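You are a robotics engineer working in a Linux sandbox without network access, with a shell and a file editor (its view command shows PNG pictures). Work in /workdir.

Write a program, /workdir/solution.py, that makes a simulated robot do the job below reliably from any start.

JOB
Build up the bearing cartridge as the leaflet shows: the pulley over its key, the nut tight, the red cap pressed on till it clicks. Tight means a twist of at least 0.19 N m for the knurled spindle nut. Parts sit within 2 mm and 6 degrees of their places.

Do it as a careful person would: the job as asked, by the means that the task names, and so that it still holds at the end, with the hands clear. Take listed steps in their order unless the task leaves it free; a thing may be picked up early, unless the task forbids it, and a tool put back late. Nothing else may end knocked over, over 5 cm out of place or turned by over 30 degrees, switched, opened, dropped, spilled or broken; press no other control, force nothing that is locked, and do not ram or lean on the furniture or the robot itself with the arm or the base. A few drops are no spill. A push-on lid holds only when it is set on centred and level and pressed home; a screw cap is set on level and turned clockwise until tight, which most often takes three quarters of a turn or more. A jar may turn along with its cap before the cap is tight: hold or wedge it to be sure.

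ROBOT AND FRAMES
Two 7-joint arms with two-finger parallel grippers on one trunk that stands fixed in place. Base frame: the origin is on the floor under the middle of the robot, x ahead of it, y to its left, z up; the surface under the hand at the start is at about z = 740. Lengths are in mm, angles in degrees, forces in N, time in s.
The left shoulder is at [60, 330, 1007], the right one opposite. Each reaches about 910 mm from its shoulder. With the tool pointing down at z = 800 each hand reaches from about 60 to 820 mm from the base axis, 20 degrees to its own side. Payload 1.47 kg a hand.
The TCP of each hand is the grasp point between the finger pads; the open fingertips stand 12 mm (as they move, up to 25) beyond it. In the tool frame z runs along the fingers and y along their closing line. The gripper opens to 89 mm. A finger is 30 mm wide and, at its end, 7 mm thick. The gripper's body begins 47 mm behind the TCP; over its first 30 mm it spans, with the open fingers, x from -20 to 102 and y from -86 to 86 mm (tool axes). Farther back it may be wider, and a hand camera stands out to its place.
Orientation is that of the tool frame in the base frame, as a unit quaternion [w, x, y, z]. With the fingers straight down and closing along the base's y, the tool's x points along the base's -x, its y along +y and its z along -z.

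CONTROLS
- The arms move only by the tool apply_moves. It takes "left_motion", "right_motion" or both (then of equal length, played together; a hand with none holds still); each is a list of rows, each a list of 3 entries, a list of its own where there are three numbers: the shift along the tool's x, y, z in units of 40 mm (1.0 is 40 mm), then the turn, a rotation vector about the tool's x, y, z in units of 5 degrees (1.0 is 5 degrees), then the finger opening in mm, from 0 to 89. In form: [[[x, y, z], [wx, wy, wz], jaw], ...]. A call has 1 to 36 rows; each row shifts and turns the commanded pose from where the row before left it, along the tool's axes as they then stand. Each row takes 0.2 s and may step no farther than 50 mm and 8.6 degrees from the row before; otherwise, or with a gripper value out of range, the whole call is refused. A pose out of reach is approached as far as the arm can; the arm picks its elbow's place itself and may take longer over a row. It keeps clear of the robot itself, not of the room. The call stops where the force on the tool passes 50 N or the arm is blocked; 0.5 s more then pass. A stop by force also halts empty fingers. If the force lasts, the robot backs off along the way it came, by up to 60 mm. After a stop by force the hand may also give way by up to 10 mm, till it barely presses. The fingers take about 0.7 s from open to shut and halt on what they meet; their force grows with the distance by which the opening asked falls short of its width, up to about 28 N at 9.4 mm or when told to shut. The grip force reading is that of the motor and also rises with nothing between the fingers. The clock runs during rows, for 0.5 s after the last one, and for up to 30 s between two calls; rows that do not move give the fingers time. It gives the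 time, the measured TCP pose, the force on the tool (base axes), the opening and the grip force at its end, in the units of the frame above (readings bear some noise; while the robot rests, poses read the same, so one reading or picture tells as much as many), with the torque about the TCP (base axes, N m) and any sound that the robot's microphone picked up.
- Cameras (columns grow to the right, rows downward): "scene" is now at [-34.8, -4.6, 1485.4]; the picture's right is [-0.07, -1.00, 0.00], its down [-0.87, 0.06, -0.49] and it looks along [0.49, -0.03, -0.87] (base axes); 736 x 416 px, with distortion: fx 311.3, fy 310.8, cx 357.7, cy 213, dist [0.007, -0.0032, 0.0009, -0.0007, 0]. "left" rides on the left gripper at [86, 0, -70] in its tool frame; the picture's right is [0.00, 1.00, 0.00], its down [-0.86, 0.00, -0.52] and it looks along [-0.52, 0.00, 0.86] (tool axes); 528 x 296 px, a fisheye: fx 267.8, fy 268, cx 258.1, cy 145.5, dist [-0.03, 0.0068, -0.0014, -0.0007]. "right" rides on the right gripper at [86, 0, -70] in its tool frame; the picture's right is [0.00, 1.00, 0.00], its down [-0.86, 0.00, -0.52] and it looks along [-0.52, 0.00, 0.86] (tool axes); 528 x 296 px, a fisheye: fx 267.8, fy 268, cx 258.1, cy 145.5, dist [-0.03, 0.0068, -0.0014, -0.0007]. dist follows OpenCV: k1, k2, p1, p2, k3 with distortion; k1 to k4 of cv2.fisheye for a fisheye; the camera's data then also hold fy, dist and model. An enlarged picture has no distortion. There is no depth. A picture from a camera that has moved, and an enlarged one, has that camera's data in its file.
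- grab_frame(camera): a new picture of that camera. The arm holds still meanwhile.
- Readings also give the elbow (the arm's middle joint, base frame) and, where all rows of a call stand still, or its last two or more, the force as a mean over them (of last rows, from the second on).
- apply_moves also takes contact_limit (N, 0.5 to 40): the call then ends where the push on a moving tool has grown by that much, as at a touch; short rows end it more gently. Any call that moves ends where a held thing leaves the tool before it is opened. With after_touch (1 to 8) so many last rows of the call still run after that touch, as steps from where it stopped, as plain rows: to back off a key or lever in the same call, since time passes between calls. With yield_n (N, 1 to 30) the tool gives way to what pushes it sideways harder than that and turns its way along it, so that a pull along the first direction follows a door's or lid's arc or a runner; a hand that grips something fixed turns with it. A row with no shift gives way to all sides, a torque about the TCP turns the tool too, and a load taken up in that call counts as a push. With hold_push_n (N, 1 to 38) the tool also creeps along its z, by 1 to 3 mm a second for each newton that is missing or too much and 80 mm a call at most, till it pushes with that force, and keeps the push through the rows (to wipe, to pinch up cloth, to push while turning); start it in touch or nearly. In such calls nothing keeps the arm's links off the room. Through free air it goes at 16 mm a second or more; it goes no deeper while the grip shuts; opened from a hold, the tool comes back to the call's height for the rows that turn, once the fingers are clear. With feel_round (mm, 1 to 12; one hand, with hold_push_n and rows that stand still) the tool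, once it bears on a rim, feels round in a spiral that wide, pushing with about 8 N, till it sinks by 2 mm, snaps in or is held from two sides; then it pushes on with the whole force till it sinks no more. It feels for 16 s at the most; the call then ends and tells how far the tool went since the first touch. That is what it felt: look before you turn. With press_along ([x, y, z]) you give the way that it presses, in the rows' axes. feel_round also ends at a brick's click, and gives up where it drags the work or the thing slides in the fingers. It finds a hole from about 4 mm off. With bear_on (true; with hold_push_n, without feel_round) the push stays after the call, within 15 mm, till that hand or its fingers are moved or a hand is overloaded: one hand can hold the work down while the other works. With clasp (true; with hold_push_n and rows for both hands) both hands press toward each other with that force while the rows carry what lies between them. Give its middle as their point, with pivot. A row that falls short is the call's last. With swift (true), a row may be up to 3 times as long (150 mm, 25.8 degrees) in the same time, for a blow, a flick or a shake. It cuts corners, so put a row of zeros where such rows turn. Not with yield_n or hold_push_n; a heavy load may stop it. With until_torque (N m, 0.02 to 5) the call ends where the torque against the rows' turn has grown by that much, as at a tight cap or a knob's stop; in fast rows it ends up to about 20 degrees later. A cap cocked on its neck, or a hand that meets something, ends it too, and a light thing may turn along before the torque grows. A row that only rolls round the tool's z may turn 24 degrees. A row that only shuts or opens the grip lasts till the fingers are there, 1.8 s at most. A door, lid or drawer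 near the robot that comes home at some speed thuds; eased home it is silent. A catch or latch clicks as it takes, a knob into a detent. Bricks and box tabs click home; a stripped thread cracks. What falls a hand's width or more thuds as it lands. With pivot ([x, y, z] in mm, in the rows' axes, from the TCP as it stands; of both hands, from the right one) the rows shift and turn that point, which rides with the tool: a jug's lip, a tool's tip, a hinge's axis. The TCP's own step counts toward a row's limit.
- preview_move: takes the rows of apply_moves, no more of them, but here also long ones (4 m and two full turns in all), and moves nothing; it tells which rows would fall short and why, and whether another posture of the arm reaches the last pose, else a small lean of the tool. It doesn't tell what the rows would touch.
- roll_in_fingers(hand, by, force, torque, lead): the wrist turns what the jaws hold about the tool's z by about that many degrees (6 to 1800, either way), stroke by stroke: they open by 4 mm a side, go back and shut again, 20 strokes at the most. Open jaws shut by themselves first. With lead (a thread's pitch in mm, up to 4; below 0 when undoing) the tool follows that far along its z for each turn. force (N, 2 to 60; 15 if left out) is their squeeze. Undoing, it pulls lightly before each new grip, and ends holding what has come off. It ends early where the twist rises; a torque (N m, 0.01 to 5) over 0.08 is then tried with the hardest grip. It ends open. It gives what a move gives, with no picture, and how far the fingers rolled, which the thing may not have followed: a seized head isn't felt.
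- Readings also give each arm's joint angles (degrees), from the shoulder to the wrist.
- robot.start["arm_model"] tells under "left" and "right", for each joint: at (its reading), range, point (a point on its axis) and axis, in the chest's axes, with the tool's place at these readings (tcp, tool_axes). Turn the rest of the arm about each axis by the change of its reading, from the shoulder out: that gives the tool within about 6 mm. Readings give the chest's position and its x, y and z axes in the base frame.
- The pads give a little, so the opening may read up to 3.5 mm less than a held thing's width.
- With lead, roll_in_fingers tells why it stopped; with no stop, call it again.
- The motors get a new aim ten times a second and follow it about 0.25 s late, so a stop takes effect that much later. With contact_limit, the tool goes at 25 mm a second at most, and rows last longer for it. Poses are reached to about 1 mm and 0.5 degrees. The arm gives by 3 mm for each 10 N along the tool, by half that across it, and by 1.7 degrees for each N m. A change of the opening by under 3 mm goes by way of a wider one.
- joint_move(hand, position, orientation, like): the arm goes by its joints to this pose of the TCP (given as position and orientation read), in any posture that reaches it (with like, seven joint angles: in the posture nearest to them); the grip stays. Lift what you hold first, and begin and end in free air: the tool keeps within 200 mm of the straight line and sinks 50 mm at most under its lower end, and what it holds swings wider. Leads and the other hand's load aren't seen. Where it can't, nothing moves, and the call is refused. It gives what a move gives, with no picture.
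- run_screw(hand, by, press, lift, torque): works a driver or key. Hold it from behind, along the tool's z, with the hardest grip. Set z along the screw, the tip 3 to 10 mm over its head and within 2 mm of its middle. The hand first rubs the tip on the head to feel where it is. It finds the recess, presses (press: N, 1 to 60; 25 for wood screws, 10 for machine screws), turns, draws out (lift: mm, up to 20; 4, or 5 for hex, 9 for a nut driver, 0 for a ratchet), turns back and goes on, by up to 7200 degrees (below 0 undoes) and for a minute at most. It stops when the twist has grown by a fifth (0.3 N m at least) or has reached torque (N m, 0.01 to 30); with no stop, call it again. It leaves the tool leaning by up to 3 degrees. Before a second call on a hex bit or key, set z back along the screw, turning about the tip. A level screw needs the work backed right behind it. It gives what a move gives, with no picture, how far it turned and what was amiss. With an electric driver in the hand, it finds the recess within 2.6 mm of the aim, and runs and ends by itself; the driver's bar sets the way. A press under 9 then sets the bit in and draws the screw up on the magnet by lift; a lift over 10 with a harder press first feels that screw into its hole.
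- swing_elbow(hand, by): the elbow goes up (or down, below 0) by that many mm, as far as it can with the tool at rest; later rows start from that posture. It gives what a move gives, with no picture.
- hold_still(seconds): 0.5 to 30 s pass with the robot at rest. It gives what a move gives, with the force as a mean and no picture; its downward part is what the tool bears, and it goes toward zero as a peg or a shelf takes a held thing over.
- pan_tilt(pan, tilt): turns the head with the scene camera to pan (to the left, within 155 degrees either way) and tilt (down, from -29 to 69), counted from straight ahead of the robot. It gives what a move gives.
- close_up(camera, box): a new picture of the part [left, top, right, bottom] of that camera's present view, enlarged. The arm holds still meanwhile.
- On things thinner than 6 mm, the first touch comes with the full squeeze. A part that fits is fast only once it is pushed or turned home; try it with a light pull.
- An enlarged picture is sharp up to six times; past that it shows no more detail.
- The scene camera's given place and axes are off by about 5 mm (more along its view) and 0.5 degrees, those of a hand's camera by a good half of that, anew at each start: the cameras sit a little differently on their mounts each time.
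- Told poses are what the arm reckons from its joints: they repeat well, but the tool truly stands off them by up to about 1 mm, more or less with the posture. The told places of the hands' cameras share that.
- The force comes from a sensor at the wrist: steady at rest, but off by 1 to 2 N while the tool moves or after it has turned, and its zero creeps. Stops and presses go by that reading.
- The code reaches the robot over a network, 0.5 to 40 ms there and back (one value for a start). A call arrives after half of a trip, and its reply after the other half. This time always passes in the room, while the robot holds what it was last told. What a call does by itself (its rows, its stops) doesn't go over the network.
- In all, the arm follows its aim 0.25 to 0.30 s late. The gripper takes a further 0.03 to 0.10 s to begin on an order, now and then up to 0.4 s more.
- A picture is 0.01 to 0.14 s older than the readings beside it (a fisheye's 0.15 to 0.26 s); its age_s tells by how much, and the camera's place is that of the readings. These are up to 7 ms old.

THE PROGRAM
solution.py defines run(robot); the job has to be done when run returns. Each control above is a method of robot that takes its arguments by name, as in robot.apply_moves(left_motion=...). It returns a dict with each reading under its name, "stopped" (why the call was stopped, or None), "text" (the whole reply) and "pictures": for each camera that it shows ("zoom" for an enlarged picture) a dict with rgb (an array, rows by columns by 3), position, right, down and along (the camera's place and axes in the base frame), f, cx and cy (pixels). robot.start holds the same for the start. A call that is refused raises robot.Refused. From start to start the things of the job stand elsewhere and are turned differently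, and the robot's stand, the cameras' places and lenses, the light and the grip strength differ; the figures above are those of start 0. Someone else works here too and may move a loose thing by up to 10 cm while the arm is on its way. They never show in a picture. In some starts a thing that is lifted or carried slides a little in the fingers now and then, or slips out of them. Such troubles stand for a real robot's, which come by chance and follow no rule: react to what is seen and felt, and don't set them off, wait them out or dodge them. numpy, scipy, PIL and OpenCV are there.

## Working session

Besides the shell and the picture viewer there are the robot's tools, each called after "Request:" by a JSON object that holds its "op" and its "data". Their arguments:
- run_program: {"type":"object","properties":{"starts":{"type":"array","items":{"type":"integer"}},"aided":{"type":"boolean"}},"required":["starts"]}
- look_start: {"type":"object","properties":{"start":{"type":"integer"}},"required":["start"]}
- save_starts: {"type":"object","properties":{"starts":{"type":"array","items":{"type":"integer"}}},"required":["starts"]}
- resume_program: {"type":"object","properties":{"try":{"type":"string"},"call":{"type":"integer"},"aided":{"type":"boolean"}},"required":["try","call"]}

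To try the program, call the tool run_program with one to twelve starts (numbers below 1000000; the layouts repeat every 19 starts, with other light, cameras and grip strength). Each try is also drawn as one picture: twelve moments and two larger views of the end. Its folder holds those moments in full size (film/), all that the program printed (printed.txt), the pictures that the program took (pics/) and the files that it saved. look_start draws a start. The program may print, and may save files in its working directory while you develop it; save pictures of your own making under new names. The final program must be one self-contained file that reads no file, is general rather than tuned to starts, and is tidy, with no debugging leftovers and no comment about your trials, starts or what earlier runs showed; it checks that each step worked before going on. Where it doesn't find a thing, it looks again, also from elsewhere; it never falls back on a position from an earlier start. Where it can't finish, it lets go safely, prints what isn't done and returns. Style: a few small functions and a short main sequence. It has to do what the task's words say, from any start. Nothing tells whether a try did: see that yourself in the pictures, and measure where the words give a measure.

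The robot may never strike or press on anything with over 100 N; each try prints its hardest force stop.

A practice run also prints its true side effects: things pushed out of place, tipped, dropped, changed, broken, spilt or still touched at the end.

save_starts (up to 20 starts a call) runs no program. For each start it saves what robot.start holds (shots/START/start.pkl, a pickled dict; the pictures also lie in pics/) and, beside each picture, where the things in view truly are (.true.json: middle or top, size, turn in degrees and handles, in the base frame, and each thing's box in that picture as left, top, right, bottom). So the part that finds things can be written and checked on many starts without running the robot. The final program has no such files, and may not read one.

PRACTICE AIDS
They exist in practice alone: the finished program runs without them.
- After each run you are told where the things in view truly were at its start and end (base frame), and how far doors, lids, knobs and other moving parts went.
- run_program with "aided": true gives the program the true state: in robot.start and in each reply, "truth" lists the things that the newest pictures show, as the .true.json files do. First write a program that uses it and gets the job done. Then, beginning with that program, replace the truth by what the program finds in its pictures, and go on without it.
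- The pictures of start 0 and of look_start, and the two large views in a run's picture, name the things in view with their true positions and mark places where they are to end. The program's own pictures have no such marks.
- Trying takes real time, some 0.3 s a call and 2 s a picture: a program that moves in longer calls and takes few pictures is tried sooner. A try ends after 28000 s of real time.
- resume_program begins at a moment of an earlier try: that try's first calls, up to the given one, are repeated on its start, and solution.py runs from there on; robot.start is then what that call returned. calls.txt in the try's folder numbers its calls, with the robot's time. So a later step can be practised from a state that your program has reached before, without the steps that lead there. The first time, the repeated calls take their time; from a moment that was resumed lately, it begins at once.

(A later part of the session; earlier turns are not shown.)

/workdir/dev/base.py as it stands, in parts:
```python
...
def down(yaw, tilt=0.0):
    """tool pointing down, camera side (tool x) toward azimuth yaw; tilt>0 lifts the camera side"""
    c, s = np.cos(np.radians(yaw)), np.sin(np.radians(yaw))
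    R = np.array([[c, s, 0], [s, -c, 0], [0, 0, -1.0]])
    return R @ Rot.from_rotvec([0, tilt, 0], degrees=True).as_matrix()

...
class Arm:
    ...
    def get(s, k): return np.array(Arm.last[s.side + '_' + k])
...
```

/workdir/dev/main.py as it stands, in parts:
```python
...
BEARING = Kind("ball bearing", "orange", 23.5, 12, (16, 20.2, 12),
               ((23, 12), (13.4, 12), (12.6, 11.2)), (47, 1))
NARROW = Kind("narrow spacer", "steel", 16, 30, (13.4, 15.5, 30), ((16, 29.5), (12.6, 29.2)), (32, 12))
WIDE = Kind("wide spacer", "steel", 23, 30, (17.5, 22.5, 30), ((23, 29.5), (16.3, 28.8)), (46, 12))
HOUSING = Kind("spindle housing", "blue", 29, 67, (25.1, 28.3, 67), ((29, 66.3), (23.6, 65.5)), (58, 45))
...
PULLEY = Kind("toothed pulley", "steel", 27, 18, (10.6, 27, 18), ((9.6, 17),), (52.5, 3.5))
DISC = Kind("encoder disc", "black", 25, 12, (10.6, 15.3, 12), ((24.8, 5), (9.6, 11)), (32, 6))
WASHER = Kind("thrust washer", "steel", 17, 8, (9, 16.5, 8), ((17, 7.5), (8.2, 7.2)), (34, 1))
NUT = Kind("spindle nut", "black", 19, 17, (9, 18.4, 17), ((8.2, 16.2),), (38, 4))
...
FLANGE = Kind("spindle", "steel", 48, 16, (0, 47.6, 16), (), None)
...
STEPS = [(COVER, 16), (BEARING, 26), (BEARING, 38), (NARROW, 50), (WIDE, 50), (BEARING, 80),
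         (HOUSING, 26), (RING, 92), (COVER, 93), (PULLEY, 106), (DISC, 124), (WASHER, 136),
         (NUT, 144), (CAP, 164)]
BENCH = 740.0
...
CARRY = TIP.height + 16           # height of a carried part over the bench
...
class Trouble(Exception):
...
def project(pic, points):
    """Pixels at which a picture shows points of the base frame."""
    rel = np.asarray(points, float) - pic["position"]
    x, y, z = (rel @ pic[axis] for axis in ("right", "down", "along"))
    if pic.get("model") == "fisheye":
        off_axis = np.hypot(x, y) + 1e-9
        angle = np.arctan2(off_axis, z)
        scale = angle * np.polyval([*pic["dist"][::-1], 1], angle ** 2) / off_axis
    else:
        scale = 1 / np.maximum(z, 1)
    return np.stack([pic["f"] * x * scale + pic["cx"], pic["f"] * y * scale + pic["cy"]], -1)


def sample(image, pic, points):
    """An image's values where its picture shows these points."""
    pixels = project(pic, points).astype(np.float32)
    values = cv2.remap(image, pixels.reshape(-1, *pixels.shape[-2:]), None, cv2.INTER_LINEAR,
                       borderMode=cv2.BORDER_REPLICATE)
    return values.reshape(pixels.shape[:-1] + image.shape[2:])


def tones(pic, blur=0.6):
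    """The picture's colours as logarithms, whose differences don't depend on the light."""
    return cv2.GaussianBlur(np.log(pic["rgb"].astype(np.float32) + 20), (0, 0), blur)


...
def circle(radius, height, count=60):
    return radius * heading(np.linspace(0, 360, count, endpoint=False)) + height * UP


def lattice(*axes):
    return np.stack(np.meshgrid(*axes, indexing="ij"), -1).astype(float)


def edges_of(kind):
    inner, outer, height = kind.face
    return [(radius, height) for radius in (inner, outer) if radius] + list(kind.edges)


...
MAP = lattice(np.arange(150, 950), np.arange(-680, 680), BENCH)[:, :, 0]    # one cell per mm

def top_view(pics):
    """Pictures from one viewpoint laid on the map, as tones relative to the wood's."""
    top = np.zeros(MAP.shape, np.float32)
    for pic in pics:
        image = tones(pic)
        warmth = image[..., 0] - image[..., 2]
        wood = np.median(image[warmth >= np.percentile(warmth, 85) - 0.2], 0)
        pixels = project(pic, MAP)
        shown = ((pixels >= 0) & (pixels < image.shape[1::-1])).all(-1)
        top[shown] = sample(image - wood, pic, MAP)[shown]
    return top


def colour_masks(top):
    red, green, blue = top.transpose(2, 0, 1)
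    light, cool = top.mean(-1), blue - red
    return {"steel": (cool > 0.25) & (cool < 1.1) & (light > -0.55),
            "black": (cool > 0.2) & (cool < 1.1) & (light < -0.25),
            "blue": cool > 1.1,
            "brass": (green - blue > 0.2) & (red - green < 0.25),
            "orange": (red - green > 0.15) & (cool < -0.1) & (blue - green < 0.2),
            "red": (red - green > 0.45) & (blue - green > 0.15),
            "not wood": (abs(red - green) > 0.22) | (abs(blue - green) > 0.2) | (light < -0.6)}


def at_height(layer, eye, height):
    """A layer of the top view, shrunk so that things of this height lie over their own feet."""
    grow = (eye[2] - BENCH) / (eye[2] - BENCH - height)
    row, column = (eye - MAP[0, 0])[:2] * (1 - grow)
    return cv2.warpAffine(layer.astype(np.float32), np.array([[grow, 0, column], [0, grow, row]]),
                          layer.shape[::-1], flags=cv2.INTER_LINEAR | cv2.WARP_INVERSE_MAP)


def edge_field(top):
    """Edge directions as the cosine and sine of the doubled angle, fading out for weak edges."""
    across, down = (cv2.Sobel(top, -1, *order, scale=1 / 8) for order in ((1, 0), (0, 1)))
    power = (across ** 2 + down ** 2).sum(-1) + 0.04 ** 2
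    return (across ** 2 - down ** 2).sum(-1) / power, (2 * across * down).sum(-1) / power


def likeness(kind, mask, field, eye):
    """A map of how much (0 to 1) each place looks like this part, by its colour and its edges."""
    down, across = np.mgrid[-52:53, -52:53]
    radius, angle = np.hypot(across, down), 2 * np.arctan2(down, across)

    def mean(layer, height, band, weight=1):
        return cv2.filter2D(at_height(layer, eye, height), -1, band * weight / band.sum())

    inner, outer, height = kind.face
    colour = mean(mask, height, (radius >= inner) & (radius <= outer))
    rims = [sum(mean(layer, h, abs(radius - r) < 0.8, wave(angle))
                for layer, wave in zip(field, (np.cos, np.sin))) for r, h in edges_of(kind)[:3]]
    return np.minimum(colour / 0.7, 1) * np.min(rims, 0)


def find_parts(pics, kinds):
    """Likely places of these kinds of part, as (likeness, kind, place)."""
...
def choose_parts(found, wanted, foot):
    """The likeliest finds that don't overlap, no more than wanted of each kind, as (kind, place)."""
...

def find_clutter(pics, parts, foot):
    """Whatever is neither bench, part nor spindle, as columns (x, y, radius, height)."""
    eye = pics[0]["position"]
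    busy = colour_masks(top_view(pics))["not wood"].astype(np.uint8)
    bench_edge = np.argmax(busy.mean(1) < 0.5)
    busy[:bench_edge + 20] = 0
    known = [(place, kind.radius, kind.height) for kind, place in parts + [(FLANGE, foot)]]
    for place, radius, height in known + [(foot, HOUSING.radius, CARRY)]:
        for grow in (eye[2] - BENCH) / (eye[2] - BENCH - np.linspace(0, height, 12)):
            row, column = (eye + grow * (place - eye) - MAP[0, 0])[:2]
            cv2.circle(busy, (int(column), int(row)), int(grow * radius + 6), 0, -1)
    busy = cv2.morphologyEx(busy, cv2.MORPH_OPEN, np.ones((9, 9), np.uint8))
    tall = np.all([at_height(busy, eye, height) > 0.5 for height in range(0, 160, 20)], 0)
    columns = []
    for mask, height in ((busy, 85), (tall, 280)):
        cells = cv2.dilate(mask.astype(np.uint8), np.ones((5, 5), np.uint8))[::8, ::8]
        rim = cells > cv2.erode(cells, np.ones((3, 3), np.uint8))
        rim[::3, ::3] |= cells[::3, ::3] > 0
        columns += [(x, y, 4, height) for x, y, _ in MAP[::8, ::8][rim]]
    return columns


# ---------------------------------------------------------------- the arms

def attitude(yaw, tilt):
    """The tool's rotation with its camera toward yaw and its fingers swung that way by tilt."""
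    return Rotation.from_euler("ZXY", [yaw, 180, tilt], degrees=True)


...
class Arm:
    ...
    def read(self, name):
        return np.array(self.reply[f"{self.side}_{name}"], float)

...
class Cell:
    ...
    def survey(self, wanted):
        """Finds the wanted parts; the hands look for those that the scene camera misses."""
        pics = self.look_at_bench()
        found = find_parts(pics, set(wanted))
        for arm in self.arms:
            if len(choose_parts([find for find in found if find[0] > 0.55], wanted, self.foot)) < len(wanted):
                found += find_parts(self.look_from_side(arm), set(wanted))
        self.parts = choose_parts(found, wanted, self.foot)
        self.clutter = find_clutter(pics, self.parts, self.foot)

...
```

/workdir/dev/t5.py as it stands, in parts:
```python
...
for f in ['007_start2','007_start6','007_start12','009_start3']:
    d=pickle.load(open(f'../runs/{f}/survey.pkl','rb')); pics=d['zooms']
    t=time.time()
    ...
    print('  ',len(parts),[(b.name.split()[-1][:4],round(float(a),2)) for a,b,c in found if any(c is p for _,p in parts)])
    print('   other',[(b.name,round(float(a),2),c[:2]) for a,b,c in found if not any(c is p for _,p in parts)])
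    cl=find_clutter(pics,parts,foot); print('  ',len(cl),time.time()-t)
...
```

View /workdir/start0/pics/000_scene.png

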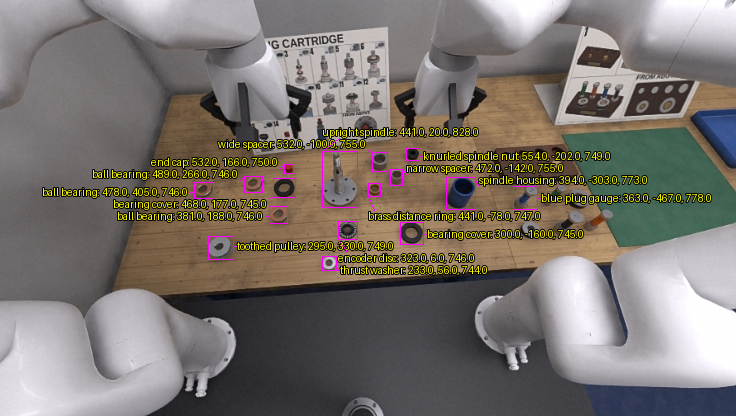

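```bash
cd /workdir/dev && python3 -c "
from main import *; from base import down
print(np.abs(attitude(37,55).as_matrix()-down(37,55)).max())" && python3 t5.py
```

```text
2.220446049250313e-16
007_start2 [(0.67, array([653., 128.]))]
   14 [('hous', 0.91), ('pull', 0.86), ('wash', 0.82), ('bear', 0.85), ('bear', 0.8), ('bear', 0.8), ('ring', 0.79), ('cove', 0.87), ('cove', 0.82), ('spac', 0.75), ('disc', 0.45), ('nut', 0.73), ('cap', 0.85), ('spac', 0.81)]
   other [('toothed pulley', 0.35, array([ 580., -525.])), ('thrust washer', 0.52, array([ 505., -457.])), ('brass ring', 0.61, array([643., 214.])), ('wide spacer', 0.37, array([ 481., -353.])), ('encoder disc', 0.35, array([ 445., -175.])), ('encoder disc', 0.4, array([901., -86.])), ('end cap', 0.66, array([887., -86.])), ('narrow spacer', 0.37, array([ 485., -365.])), ('narrow spacer', 0.42, array([ 486., -351.])), ('narrow spacer', 0.44, array([ 488., -444.])), ('narrow spacer', 0.36, array([ 530., -562.])), ('narrow spacer', 0.66, array([542., 155.])), ('narrow spacer', 0.57, array([569., 453.])), ('narrow spacer', 0.63, array([ 573., -522.])), ('narrow spacer', 0.62, array([ 620., -389.])), ('narrow spacer', 0.46, array([ 630., -108.])), ('narrow spacer', 0.53, array([708., -20.])), ('narrow spacer', 0.47, array([714., 437.])), ('narrow spacer', 0.68, array([839., 226.])), ('narrow spacer', 0.39, array([894., 219.]))]
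   696 3.9865989685058594
007_start6 [(0.77, array([444.,  74.])), (0.45, array([634., -96.])), (0.4, array([639., -74.]))]
   14 [('hous', 0.85), ('pull', 0.84), ('wash', 0.83), ('bear', 0.97), ('bear', 0.84), ('bear', 0.78), ('ring', 0.79), ('cove', 0.84), ('cove', 0.77), ('spac', 0.73), ('disc', 0.51), ('nut', 0.76), ('cap', 0.83), ('spac', 0.92)]
   other [('toothed pulley', 0.37, array([ 367., -569.])), ('toothed pulley', 0.39, array([631., -89.])), ('thrust washer', 0.46, array([ 293., -501.])), ('thrust washer', 0.37, array([ 316., -624.])), ('thrust washer', 0.37, array([634., -85.])), ('thrust washer', 0.36, array([648., -87.])), ('thrust washer', 0.38, array([648., 231.])), ('thrust washer', 0.39, array([842., 164.])), ('wide spacer', 0.51, array([ 236., -214.])), ('wide spacer', 0.36, array([ 359., -557.])), ('wide spacer', 0.41, array([629., -81.])), ('encoder disc', 0.35, array([ 395., -112.])), ('spindle nut', 0.46, array([630., -83.])), ('end cap', 0.61, array([631., -86.])), ('end cap', 0.42, array([681., 139.])), ('narrow spacer', 0.96, array([ 237., -214.])), ('narrow spacer', 0.42, array([ 281., -397.])), ('narrow spacer', 0.36, array([ 307., -606.])), ('narrow spacer', 0.67, array([311., 275.])), ('narrow spacer', 0.46, array([ 366., -563.])), ('narrow spacer', 0.62, array([ 395., -438.])), ('narrow spacer', 0.48, array([477., 405.])), ('narrow spacer', 0.47, array([503., 487.])), ('narrow spacer', 0.45, array([511.,  23.])), ('narrow spacer', 0.46, array([622., -85.])), ('narrow spacer', 0.38, array([623., 228.])), ('narrow spacer', 0.37, array([672., 143.])), ('narrow spacer', 0.37, array([700., 239.])), ('narrow spacer', 0.39, array([707., 161.])), ('narrow spacer', 0.37, array([754.,  94.])), ('narrow spacer', 0.41, array([755., 177.])), ('narrow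 spacer', 0.41, array([ 760., -132.])), ('narrow spacer', 0.43, array([810., 162.])), ('narrow spacer', 0.36, array([815.,  -8.]))]
   1648 3.555089235305786
007_start12 [(0.8, array([485., -87.])), (0.36, array([ 694., -313.])), (0.37, array([ 700., -326.]))]
   14 [('hous', 0.82), ('pull', 0.75), ('wash', 0.84), ('bear', 0.96), ('bear', 0.88), ('bear', 0.82), ('ring', 0.82), ('cove', 0.88), ('cove', 0.78), ('spac', 0.85), ('disc', 0.53), ('nut', 0.81), ('cap', 0.86), ('spac', 0.87)]
   other [('thrust washer', 0.35, array([ 714., -300.])), ('wide spacer', 0.53, array([286.,  28.])), ('wide spacer', 0.38, array([ 375., -291.])), ('wide spacer', 0.35, array([438., 165.])), ('wide spacer', 0.36, array([788., -61.])), ('encoder disc', 0.36, array([ 366., -136.])), ('spindle nut', 0.39, array([ 582., -437.])), ('spindle nut', 0.4, array([ 714., -301.])), ('end cap', 0.59, array([ 710., -299.])), ('end cap', 0.44, array([759., -87.])), ('narrow spacer', 0.95, array([288.,  29.])), ('narrow spacer', 0.81, array([ 376., -291.])), ('narrow spacer', 0.63, array([440., 166.])), ('narrow spacer', 0.47, array([ 501., -342.])), ('narrow spacer', 0.45, array([ 504., -228.])), ('narrow spacer', 0.41, array([698.,  13.])), ('narrow spacer', 0.37, array([ 702., -301.])), ('narrow spacer', 0.4, array([749., -80.])), ('narrow spacer', 0.35, array([ 799., -361.])), ('narrow spacer', 0.37, array([ 837., -133.])), ('narrow spacer', 0.37, array([ 839., -145.])), ('narrow spacer', 0.37, array([ 848., -299.])), ('narrow spacer', 0.35, array([ 850., -371.]))]
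   1374 3.4607558250427246
009_start3 [(0.63, array([663.,  26.]))]
   14 [('hous', 0.93), ('pull', 0.83), ('wash', 0.77), ('bear', 0.84), ('bear', 0.81), ('bear', 0.83), ('ring', 0.79), ('cove', 0.87), ('cove', 0.87), ('spac', 0.74), ('disc', 0.49), ('nut', 0.72), ('cap', 0.86), ('spac', 0.75)]
   other [('toothed pulley', 0.45, array([ 581., -628.])), ('thrust washer', 0.51, array([ 508., -557.])), ('wide spacer', 0.38, array([ 485., -451.])), ('wide spacer', 0.35, array([ 577., -611.])), ('encoder disc', 0.4, array([ 916., -146.])), ('spindle nut', 0.37, array([ 642., -151.])), ('spindle nut', 0.46, array([ 648., -279.])), ('end cap', 0.64, array([ 902., -148.])), ('narrow spacer', 0.4, array([ 492., -541.])), ('narrow spacer', 0.37, array([ 494., -462.])), ('narrow spacer', 0.39, array([ 494., -450.])), ('narrow spacer', 0.82, array([ 500., -132.])), ('narrow spacer', 0.36, array([ 537., -586.])), ('narrow spacer', 0.67, array([567., 301.])), ('narrow spacer', 0.6, array([ 576., -619.])), ('narrow spacer', 0.66, array([599., 396.])), ('narrow spacer', 0.59, array([ 624., -498.])), ('narrow spacer', 0.45, array([658., 143.])), ('narrow spacer', 0.44, array([763., 163.])), ('narrow spacer', 0.43, array([844.,  95.])), ('narrow spacer', 0.4, array([897., 171.]))]
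   1868 3.733165979385376
```

View /tmp/m.png

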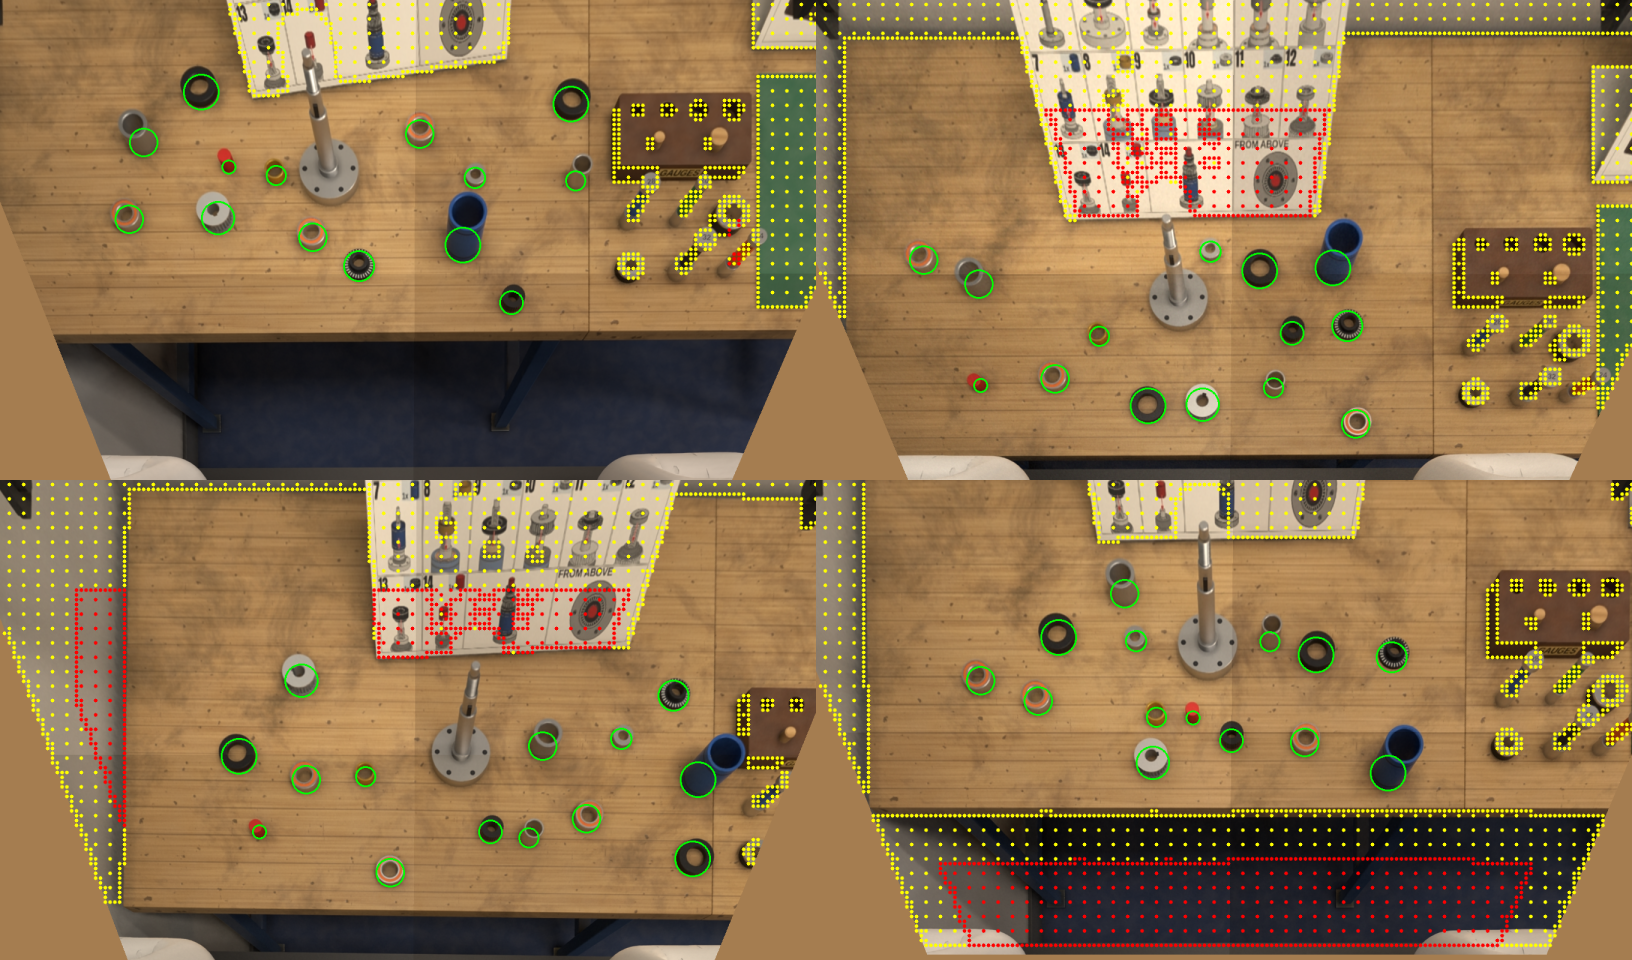

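```bash
cd /workdir/dev && python3 - <<'EOF'
import re
s=open('main.py').read()
a=s.index('def top_view(pics):'); b=s.index('def edge_field(top):')
s=s[:a]+'''def top_view(pics):
    """Pictures from one viewpoint laid on the map, as tones relative to the wood's."""
    layers, margins = [], []
    for pic in pics:
        pixels = project(pic, MAP)
        layers.append(sample(tones(pic), pic, MAP))
        margins.append(np.minimum(pixels, pic["rgb"].shape[1::-1] - pixels).min(-1))
    top = np.choose(np.argmax(margins, 0)[..., None], layers)
    shown = top[np.max(margins, 0) > 0][::7]
    warmth = shown[:, 0] - shown[:, 2]
    return top - np.median(shown[warmth >= np.percentile(warmth, 85) - 0.2], 0)


def colour_masks(top):
    red, green, blue = top.transpose(2, 0, 1)
    light, cool = top.mean(-1), blue - red
    return {"steel": (cool > 0.25) & (cool < 1.1) & (light > -0.55),
            "black": (cool > 0.2) & (cool < 1.1) & (light < -0.25),
            "blue": cool > 1.1,
            "brass": (green - blue > 0.2) & (red - green < 0.25),
            "orange": (red - green > 0.15) & (cool < -0.1) & (blue - green < 0.2),
            "red": (red - green > 0.45) & (blue - green > 0.15),
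            "wood": (abs(red - green) < 0.12) & (abs(blue - green) < 0.14) & (light > -0.6)}


def at_height(layer, eye, height):
    """A layer of the top view, shrunk so that things of this height lie over their own feet."""
    grow = (eye[2] - BENCH) / (eye[2] - BENCH - height)
    row, column = (eye - MAP[0, 0])[:2] * (1 - grow)
    return cv2.warpAffine(layer.astype(np.float32), np.array([[grow, 0, column], [0, grow, row]]), layer.shape[::-1],
                          flags=cv2.INTER_LINEAR | cv2.WARP_INVERSE_MAP, borderMode=cv2.BORDER_REPLICATE)


'''+s[b:]
a=s.index('def find_clutter('); b=s.index('# ---------------------------------------------------------------- the arms')
s=s[:a]+'''def find_clutter(pics, parts, foot):
    """Whatever is neither bench, part nor spindle, as columns (x, y, radius, height)."""
    eye = pics[0]["position"]
    hidden = ~colour_masks(top_view(pics))["wood"]
    busy = hidden.astype(np.uint8)
    known = [(place, kind.radius, kind.height) for kind, place in parts + [(FLANGE, foot)]]
    for place, radius, height in known + [(foot, HOUSING.radius, 136), (foot, NUT.radius, CARRY)]:
        for grow in (eye[2] - BENCH) / (eye[2] - BENCH - np.linspace(0, height, 12)):
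            row, column = (eye + grow * (place - eye) - MAP[0, 0])[:2]
            cv2.circle(busy, (int(column), int(row)), int(grow * radius + 6), 0, -1)
    front = np.argmax(hidden.mean(1) < 0.6) + 20
    busy[:front] = busy[front]
    busy = cv2.morphologyEx(busy, cv2.MORPH_OPEN, np.ones((9, 9), np.uint8))
    tall = np.mean([at_height(hidden, eye, height) for height in range(0, 200, 10)], 0) > 0.9
    columns = []
    for mask, height in ((busy, 85), (busy & tall, 280)):
        cells = cv2.dilate(mask, np.ones((5, 5), np.uint8))[::8, ::8]
        rim = cells > cv2.erode(cells, np.ones((3, 3), np.uint8))
        rim[::3, ::3] |= cells[::3, ::3] > 0
        columns += [(x, y, 4, height) for x, y, _ in MAP[::8, ::8][rim]]
    return columns


'''+s[b:]
open('main.py','w').write(s)
EOF
cat > t6.py <<'EOF'
import pickle
from main import *
np.set_printoptions(precision=2,suppress=True,linewidth=200)
down, across = np.mgrid[-52:53, -52:53]
radius, angle = np.hypot(across, down), 2 * np.arctan2(down, across)
for f in ['007_start2','007_start6','007_start12','009_start3']:
    d=pickle.load(open(f'../runs/{f}/survey.pkl','rb')); pics=d['zooms']; eye=pics[0]['position']
    fl=find_parts(pics,[FLANGE]); foot=max(fl,key=lambda x:x[0])[2]
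    wanted=[k for k,_ in STEPS]
    found=find_parts(pics,set(wanted))
    parts=choose_parts(found,wanted,foot)
    top=top_view(pics); m=colour_masks(top); field=edge_field(top)
    def val(layer,h,band,p,w=1):
        i,j=(p-MAP[0,0])[:2].astype(int)
        L=np.pad(at_height(layer,eye,h),52)
        return (L[i:i+105,j:j+105]*band*w).sum()/band.sum()
    print(f)
    for a,k,p in found:
        true=any(p is q for _,q in parts)
        if not true and a<0.5: continue
        band=(radius>=k.face[0])&(radius<=k.face[1])
        body=1-val(m['wood'],3,band,p); ring=val(m['wood'],0,abs(radius-k.radius-7)<2,p)
        ex=''
        if k is DISC and true: ex=[(r,h,round(float(sum(val(l,h,abs(radius-r)<.8,p,w(angle)) for l,w in zip(field,(np.cos,np.sin)))),2)) for r,h in ((10.6,12),(9.6,11),(15.3,12),(16,11),(18,5),(19,5),(24.8,5),(25,0))]
        if not true or body<.85 or ring<.6 or ex: print('  ',true,k.name,round(float(a),2),round(body,2),round(ring,2),ex)
EOF
python3 t6.py; python3 t5.py | grep -v other
```

```text
007_start2
   False end cap 0.65 1.0 0.0 
   False thrust washer 0.51 0.86 0.88 
   True encoder disc 0.45 1.0 1.0 [(10.6, 12, 0.73), (9.6, 11, 0.75), (15.3, 12, 0.56), (16, 11, 0.43), (18, 5, 0.52), (19, 5, 0.03), (24.8, 5, 0.45), (25, 0, 0.35)]
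   True wide spacer 0.75 0.72 0.74 
   True ball bearing 0.85 0.64 0.77 
   True ball bearing 0.8 0.55 0.75 
   True ball bearing 0.82 0.47 0.77 
   False narrow spacer 0.65 0.28 0.79 
   False narrow spacer 0.56 0.31 0.83 
   False narrow spacer 0.63 0.93 0.38 
   False narrow spacer 0.62 0.45 0.64 
   True narrow spacer 0.81 0.2 0.8 
   False narrow spacer 0.55 0.33 0.82 
   False narrow spacer 0.68 1.0 0.0 
   False brass ring 0.61 0.29 0.88 
007_start6
   False end cap 0.61 1.0 0.0 
   True encoder disc 0.51 1.0 1.0 [(10.6, 12, 0.71), (9.6, 11, 0.69), (15.3, 12, 0.51), (16, 11, 0.57), (18, 5, 0.34), (19, 5, -0.1), (24.8, 5, 0.53), (25, 0, 0.26)]
   False wide spacer 0.55 0.33 0.71 
   True wide spacer 0.75 0.6 0.72 
   True ball bearing 0.84 0.81 0.87 
   True ball bearing 0.78 0.48 0.77 
   False narrow spacer 0.96 0.52 0.65 
   True narrow spacer 0.92 0.25 0.88 
   False narrow spacer 0.68 0.33 0.79 
   False narrow spacer 0.67 0.5 0.57 
007_start12
   False end cap 0.59 1.0 0.0 
   True thrust washer 0.84 0.8 0.9 
   True encoder disc 0.53 1.0 1.0 [(10.6, 12, 0.77), (9.6, 11, 0.72), (15.3, 12, 0.53), (16, 11, 0.32), (18, 5, 0.49), (19, 5, -0.04), (24.8, 5, 0.62), (25, 0, 0.43)]
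   False wide spacer 0.53 0.31 0.72 
   True wide spacer 0.85 0.41 0.78 
   True ball bearing 0.88 0.72 0.82 
   True ball bearing 0.83 0.72 0.83 
   False narrow spacer 0.95 0.54 0.65 
   True narrow spacer 0.87 0.24 0.92 
   False narrow spacer 0.87 0.28 0.8 
   False narrow spacer 0.65 0.28 0.81 
009_start3
   False end cap 0.64 1.0 0.0 
   True thrust washer 0.77 0.79 0.81 
   True encoder disc 0.49 0.94 0.81 [(10.6, 12, 0.5), (9.6, 11, 0.44), (15.3, 12, 0.54), (16, 11, 0.72), (18, 5, -0.11), (19, 5, -0.01), (24.8, 5, 0.49), (25, 0, 0.34)]
   True wide spacer 0.74 0.37 0.75 
   False ball bearing 0.86 0.71 0.79 
   True ball bearing 0.81 0.57 0.76 
   True ball bearing 0.83 0.57 0.75 
   True narrow spacer 0.91 0.3 0.81 
   False narrow spacer 0.64 0.28 0.83 
   False narrow spacer 0.6 0.95 0.34 
   False narrow spacer 0.64 0.35 0.8 
   False narrow spacer 0.59 0.42 0.68 
   False narrow spacer 0.75 0.21 0.8 
007_start2 [(0.67, array([653., 128.]))]
   14 [('spac', 0.81), ('spac', 0.75), ('bear', 0.85), ('bear', 0.8), ('bear', 0.82), ('ring', 0.79), ('pull', 0.86), ('wash', 0.82), ('cap', 0.85), ('hous', 0.91), ('disc', 0.45), ('cove', 0.87), ('cove', 0.82), ('nut', 0.73)]
   1064 3.823056697845459
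007_start6 [(0.77, array([444.,  74.])), (0.45, array([634., -96.])), (0.41, array([639., -74.]))]
   14 [('spac', 0.92), ('spac', 0.75), ('bear', 0.97), ('bear', 0.84), ('bear', 0.78), ('ring', 0.79), ('pull', 0.84), ('wash', 0.83), ('cap', 0.83), ('hous', 0.84), ('disc', 0.51), ('cove', 0.84), ('cove', 0.78), ('nut', 0.76)]
   2135 4.043478727340698
007_start12 [(0.8, array([485., -87.])), (0.36, array([ 694., -313.])), (0.37, array([ 700., -326.])), (0.36, array([ 949., -158.]))]
   14 [('spac', 0.87), ('spac', 0.85), ('bear', 0.96), ('bear', 0.88), ('bear', 0.83), ('ring', 0.81), ('pull', 0.75), ('wash', 0.84), ('cap', 0.86), ('hous', 0.83), ('disc', 0.53), ('cove', 0.88), ('cove', 0.79), ('nut', 0.81)]
   1959 3.872985601425171
009_start3 [(0.63, array([663.,  26.]))]
   13 [('spac', 0.91), ('spac', 0.74), ('bear', 0.81), ('bear', 0.83), ('ring', 0.79), ('pull', 0.83), ('wash', 0.77), ('cap', 0.86), ('hous', 0.93), ('disc', 0.49), ('cove', 0.87), ('cove', 0.87), ('nut', 0.77)]
   1083 3.6907615661621094
```

View /tmp/m.png

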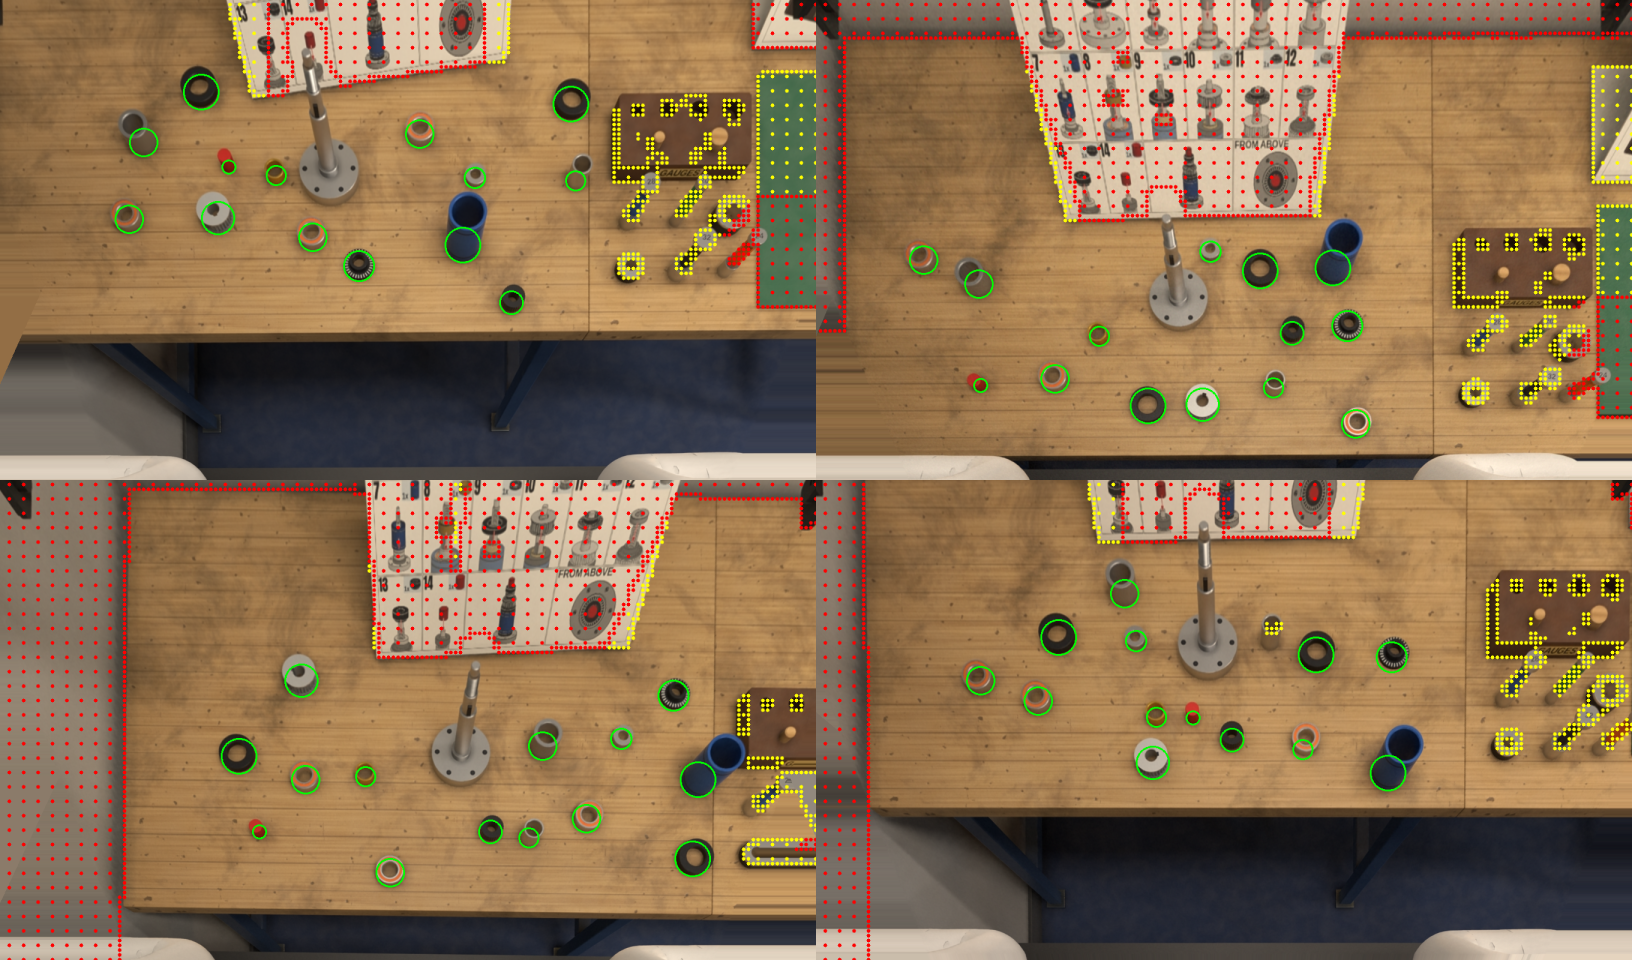

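```bash
cd /workdir/dev && cat > t7.py <<'EOF'
import pickle
from main import *
from PIL import Image
rows=[]
for f in ['007_start2','007_start6','007_start12','009_start3']:
    d=pickle.load(open(f'../runs/{f}/survey.pkl','rb')); pics=d['zooms']; eye=pics[0]['position']
    found=find_parts(pics,[NARROW,WASHER,DISC,WIDE])
    t=[]
    for a,k,p in sorted(found,key=lambda x:(x[1].name,-x[0])):
        if a<(0.56 if k is NARROW else .44): continue
        g=p+lattice(np.arange(35,-35,-.55),np.arange(35,-35,-.55),k.height)[:,:,0]
        pic=max(pics,key=lambda q:np.minimum(project(q,p),q['rgb'].shape[1::-1]-project(q,p)).min())
        im=np.ascontiguousarray(sample(pic['rgb'],pic,g)); cv2.putText(im,f'{k.name[:4]} {a:.2f}',(2,12),0,.45,(0,0,255)); t.append(im)
    t=(t+[t[0]*0]*12)[:11]; rows.append(np.hstack(t))
Image.fromarray(np.vstack(rows)).save('/tmp/m.png')
EOF
python3 t7.py
```

```text
(no output)
```

View /tmp/m.png

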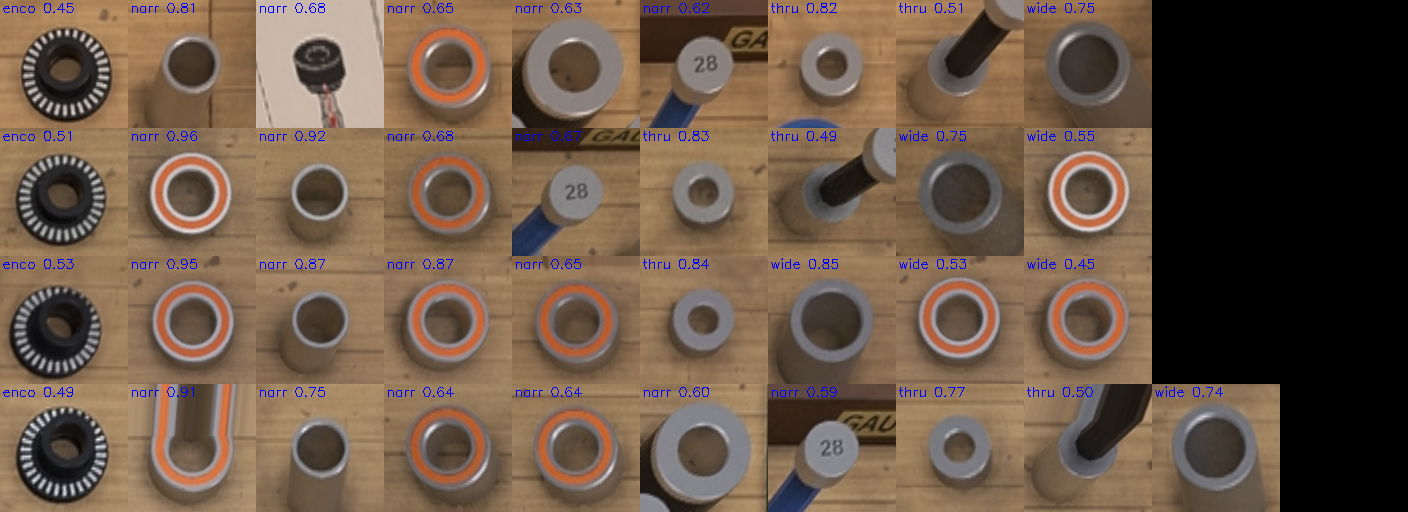

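```bash
cd /workdir/dev && python3 - <<'EOF'
s=open('main.py').read()
a=s.index('def likeness('); b=s.index('def find_clutter(')
s=s[:a]+'''def likeness(kind, top, masks, field, eye):
    """A map of how much (0 to 1) each place looks like this part, by its colour and its edges."""
    down, across = np.mgrid[-58:59, -58:59]
    radius, angle = np.hypot(across, down), 2 * np.arctan2(down, across)

    def mean(layer, inner, outer, height, weight=1):
        band = (radius >= inner) & (radius <= outer)
        return cv2.filter2D(at_height(layer, eye, height), -1, band * weight / band.sum())

    inner, outer, height = kind.face
    tests = [mean(masks[kind.colour], *kind.face) / 0.7,
             mean(masks["wood"], kind.radius + 5, kind.radius + 9, 0) / 0.4]
    if kind.colour == "steel" and inner:
        blue = top[..., 2]
        tests += [(mean(blue, *kind.face) - mean(blue, r - 1, r + 1, height)) / 0.2 for r in (inner - 3, outer + 3)]
    rims = [abs(sum(mean(layer, r - 0.8, r + 0.8, h, wave(angle)) for layer, wave in zip(field, (np.cos, np.sin))))
            for r, h in edges_of(kind)[:3]]
    return np.min(tests, 0).clip(0, 1) * np.min(rims, 0)


def find_parts(pics, kinds):
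    """Likely places of these kinds of part, as (likeness, kind, place)."""
    top = top_view(pics)
    masks, field = colour_masks(top), edge_field(top)
    found = []
    for kind in kinds:
        score = likeness(kind, top, masks, field, pics[0]["position"])
        peaks = (score > 0.3) & (score == cv2.dilate(score, np.ones((21, 21))))
        found += [(value, kind, place) for value, place in zip(score[peaks], MAP[peaks])]
    return found


def choose_parts(found, wanted, foot):
    """The likeliest finds that don't overlap, no more than wanted of each kind, as (kind, place).

    Clearly seen bearings go first, as their rings look like spacers.
    """
    chosen, room = [], Counter(wanted)
    for _, kind, place in sorted(found, key=lambda find: (find[1] is not BEARING or find[0] < 0.5, -find[0])):
        apart = (np.linalg.norm(place - spot) > 0.8 * (kind.radius + other.radius)
                 for other, spot in chosen + [(FLANGE, foot)])
        if room[kind] > 0 and all(apart):
            chosen.append((kind, place))
            room[kind] -= 1
    return chosen


'''+s[b:]
s=s.replace('((24.8, 5), (9.6, 11)), (32, 6))','((21.5, 5), (24.8, 5), (9.6, 11)), (32, 6))')
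s=s.replace('(light > -0.6)}','(light > -0.5)}')
open('main.py','w').write(s)
s=open('t5.py').read()
s=s.replace("if not any(c is p for _,p in parts)])","if not any(np.linalg.norm(c-p)<20 for _,p in parts)])")
open('t5.py','w').write(s)
EOF
python3 t5.py; python3 -c "
from PIL import Image
i=Image.open('/tmp/m.png'); i.resize((i.width*6//10,i.height*6//10),Image.LANCZOS).save('/tmp/m.png')"
```

```text
007_start2 [(0.67, array([653., 128.])), (0.32, array([821., 219.]))]
   14 [('bear', 0.85), ('bear', 0.8), ('bear', 0.82), ('nut', 0.73), ('cove', 0.87), ('cove', 0.82), ('ring', 0.79), ('spac', 0.81), ('hous', 0.91), ('pull', 0.86), ('spac', 0.75), ('disc', 0.58), ('cap', 0.85), ('wash', 0.82)]
   other [('narrow spacer', 0.33, array([ 481., -356.])), ('narrow spacer', 0.31, array([ 488., -442.])), ('toothed pulley', 0.35, array([ 580., -525.])), ('wide spacer', 0.34, array([ 567., -520.])), ('encoder disc', 0.34, array([733., 456.]))]
   1071 5.287955284118652
007_start6 [(0.77, array([444.,  74.])), (0.33, array([ 625., -113.]))]
   14 [('bear', 0.97), ('bear', 0.84), ('bear', 0.78), ('nut', 0.76), ('cove', 0.84), ('cove', 0.78), ('ring', 0.79), ('spac', 0.92), ('hous', 0.84), ('pull', 0.84), ('spac', 0.75), ('disc', 0.5), ('cap', 0.83), ('wash', 0.83)]
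   other [('narrow spacer', 0.37, array([ 277., -403.])), ('toothed pulley', 0.32, array([ 286., -409.])), ('toothed pulley', 0.37, array([ 367., -569.])), ('wide spacer', 0.34, array([ 360., -558.]))]
   2236 4.815714120864868
007_start12 [(0.8, array([485., -87.])), (0.34, array([677.,  21.])), (0.37, array([ 700., -326.]))]
   14 [('bear', 0.96), ('bear', 0.88), ('bear', 0.83), ('nut', 0.81), ('cove', 0.88), ('cove', 0.79), ('ring', 0.81), ('spac', 0.87), ('hous', 0.83), ('pull', 0.75), ('spac', 0.85), ('disc', 0.46), ('cap', 0.86), ('wash', 0.84)]
   other []
   1968 4.852392673492432
009_start3 [(0.63, array([663.,  26.]))]
   14 [('bear', 0.86), ('bear', 0.81), ('bear', 0.83), ('nut', 0.77), ('cove', 0.87), ('cove', 0.87), ('ring', 0.79), ('spac', 0.75), ('hous', 0.93), ('pull', 0.83), ('spac', 0.74), ('disc', 0.5), ('cap', 0.86), ('wash', 0.77)]
   other [('bearing cover', 0.3, array([ 493., -290.])), ('narrow spacer', 0.34, array([ 488., -451.])), ('toothed pulley', 0.45, array([ 581., -628.])), ('wide spacer', 0.33, array([ 574., -614.]))]
   1087 4.870279312133789
```

View /tmp/m.png

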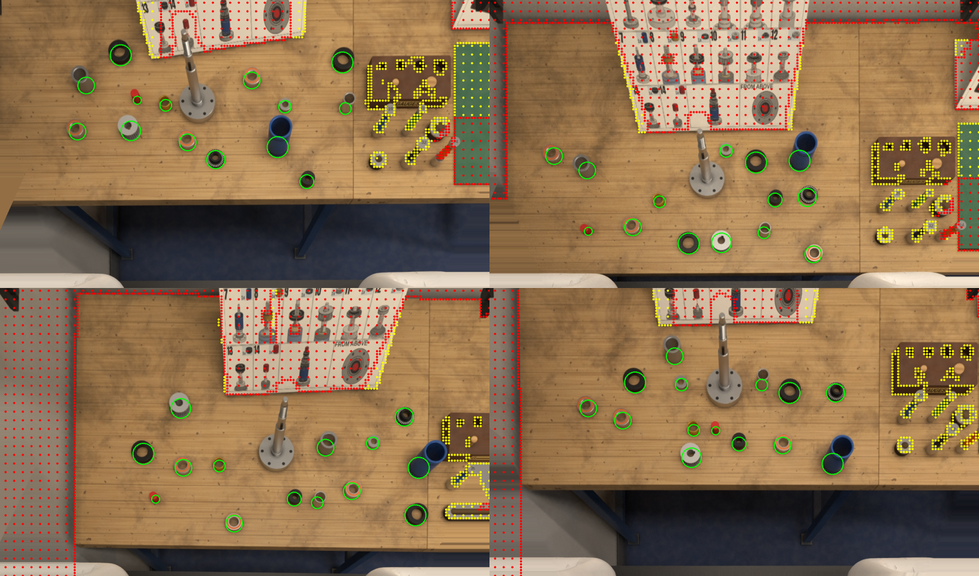

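```bash
cd /workdir/dev && sed -i 's/if find\[0\] > 0.55\]/if find[0] > 0.45]/' main.py && python3 - <<'EOF'
import json
t=json.load(open('../shots/6/pics/000_scene.true.json'))
print(type(t)); 
L=t if isinstance(t,list) else t.get('things',t)
for x in L: print({k:v for k,v in x.items() if k not in('box',)})
EOF
cat > t8.py <<'EOF'
import pickle
from main import *
np.set_printoptions(precision=2,suppress=True,linewidth=200)
d=pickle.load(open('../runs/009_start3/cal.pkl','rb'))
print(type(d),len(d),[k for k in d[0]],[x.get('name') for x in d][:40])
d=pickle.load(open('../runs/008_start10/cal.pkl','rb'))
print([k for k in d[0]])
EOF
python3 t8.py
```

```text
<class 'dict'>
{'name': 'bearing cover', 'centre': [269.0, 124.0, 745.0], 'size': [58.0, 58.0, 10.0], 'yaw': -177.0, 'tilt': 0, 'foot_top_z': [740.0, 750.0]}
{'name': 'ball bearing', 'centre': [517.0, 500.0, 746.0], 'size': [47.0, 47.0, 12.0], 'yaw': -112.0, 'tilt': 0, 'foot_top_z': [740.0, 752.0]}
{'name': 'ball bearing', 'centre': [316.0, 280.0, 746.0], 'size': [47.0, 47.0, 12.0], 'yaw': 131.0, 'tilt': 0, 'foot_top_z': [740.0, 752.0]}
{'name': 'narrow spacer', 'centre': [299.0, -87.0, 755.0], 'size': [32.0, 32.0, 30.0], 'yaw': -118.0, 'tilt': 0, 'foot_top_z': [740.0, 770.0]}
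{'name': 'wide spacer', 'centre': [475.0, 407.0, 755.0], 'size': [46.0, 46.0, 30.0], 'yaw': 82.0, 'tilt': 0, 'foot_top_z': [740.0, 770.0]}
{'name': 'ball bearing', 'centre': [238.0, -224.0, 746.0], 'size': [47.0, 47.0, 12.0], 'yaw': 35.0, 'tilt': 0, 'foot_top_z': [740.0, 752.0]}
{'name': 'spindle housing', 'centre': [499.0, -188.0, 773.0], 'size': [58.0, 58.0, 67.0], 'yaw': -155.0, 'tilt': 0, 'foot_top_z': [740.0, 807.0]}
{'name': 'brass distance ring', 'centre': [386.0, 205.0, 747.0], 'size': [32.0, 32.0, 14.0], 'yaw': 154.0, 'tilt': 0, 'foot_top_z': [740.0, 754.0]}
{'name': 'bearing cover', 'centre': [496.0, -65.0, 745.0], 'size': [58.0, 58.0, 10.0], 'yaw': -109.0, 'tilt': 0, 'foot_top_z': [740.0, 750.0]}
{'name': 'toothed pulley', 'centre': [271.0, 32.0, 749.0], 'size': [52.0, 52.0, 18.0], 'yaw': 71.0, 'tilt': 0, 'foot_top_z': [740.0, 758.0]}
{'name': 'encoder disc', 'centre': [403.0, -212.0, 746.0], 'size': [50.0, 50.0, 12.0], 'yaw': -47.0, 'tilt': 0, 'foot_top_z': [740.0, 752.0]}
{'name': 'thrust washer', 'centre': [528.0, 18.0, 744.0], 'size': [34.0, 34.0, 8.0], 'yaw': -35.0, 'tilt': 0, 'foot_top_z': [740.0, 748.0]}
{'name': 'knurled spindle nut', 'centre': [391.0, -118.0, 749.0], 'size': [38.0, 38.0, 17.0], 'yaw': -123.0, 'tilt': 0, 'foot_top_z': [740.0, 757.0]}
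{'name': 'end cap', 'centre': [305.0, 405.0, 750.0], 'size': [22.0, 22.0, 20.0], 'yaw': 36.0, 'tilt': 0, 'foot_top_z': [740.0, 760.0]}
{'name': 'upright spindle', 'centre': [441.0, 70.0, 828.0], 'size': [96.0, 96.0, 176.0], 'yaw': -90.0, 'tilt': 0, 'foot_top_z': [740.0, 916.0]}
{'name': 'leaflet', 'centre': [677.0, 49.0, 873.0], 'size': [420.0, 193.0, 265.0], 'yaw': -89.0, 'tilt': 0, 'foot_top_z': [740.0, 1005.0]}
<class 'list'> 26 ['name', 'pic', 'R'] ['spindle', 'spindle', 'spindle', 'spindle', 'disc', 'disc', 'housing', 'housing', 'bearing', 'bearing', 'cover', 'cover', 'narrow', 'narrow', 'nut', 'nut', 'cap', 'cap', 'pulley', 'pulley', 'ring', 'ring', 'washer', 'washer', 'wide', 'wide']
['side', 'pic', 'pos', 'R', 'keys', 'box']
```

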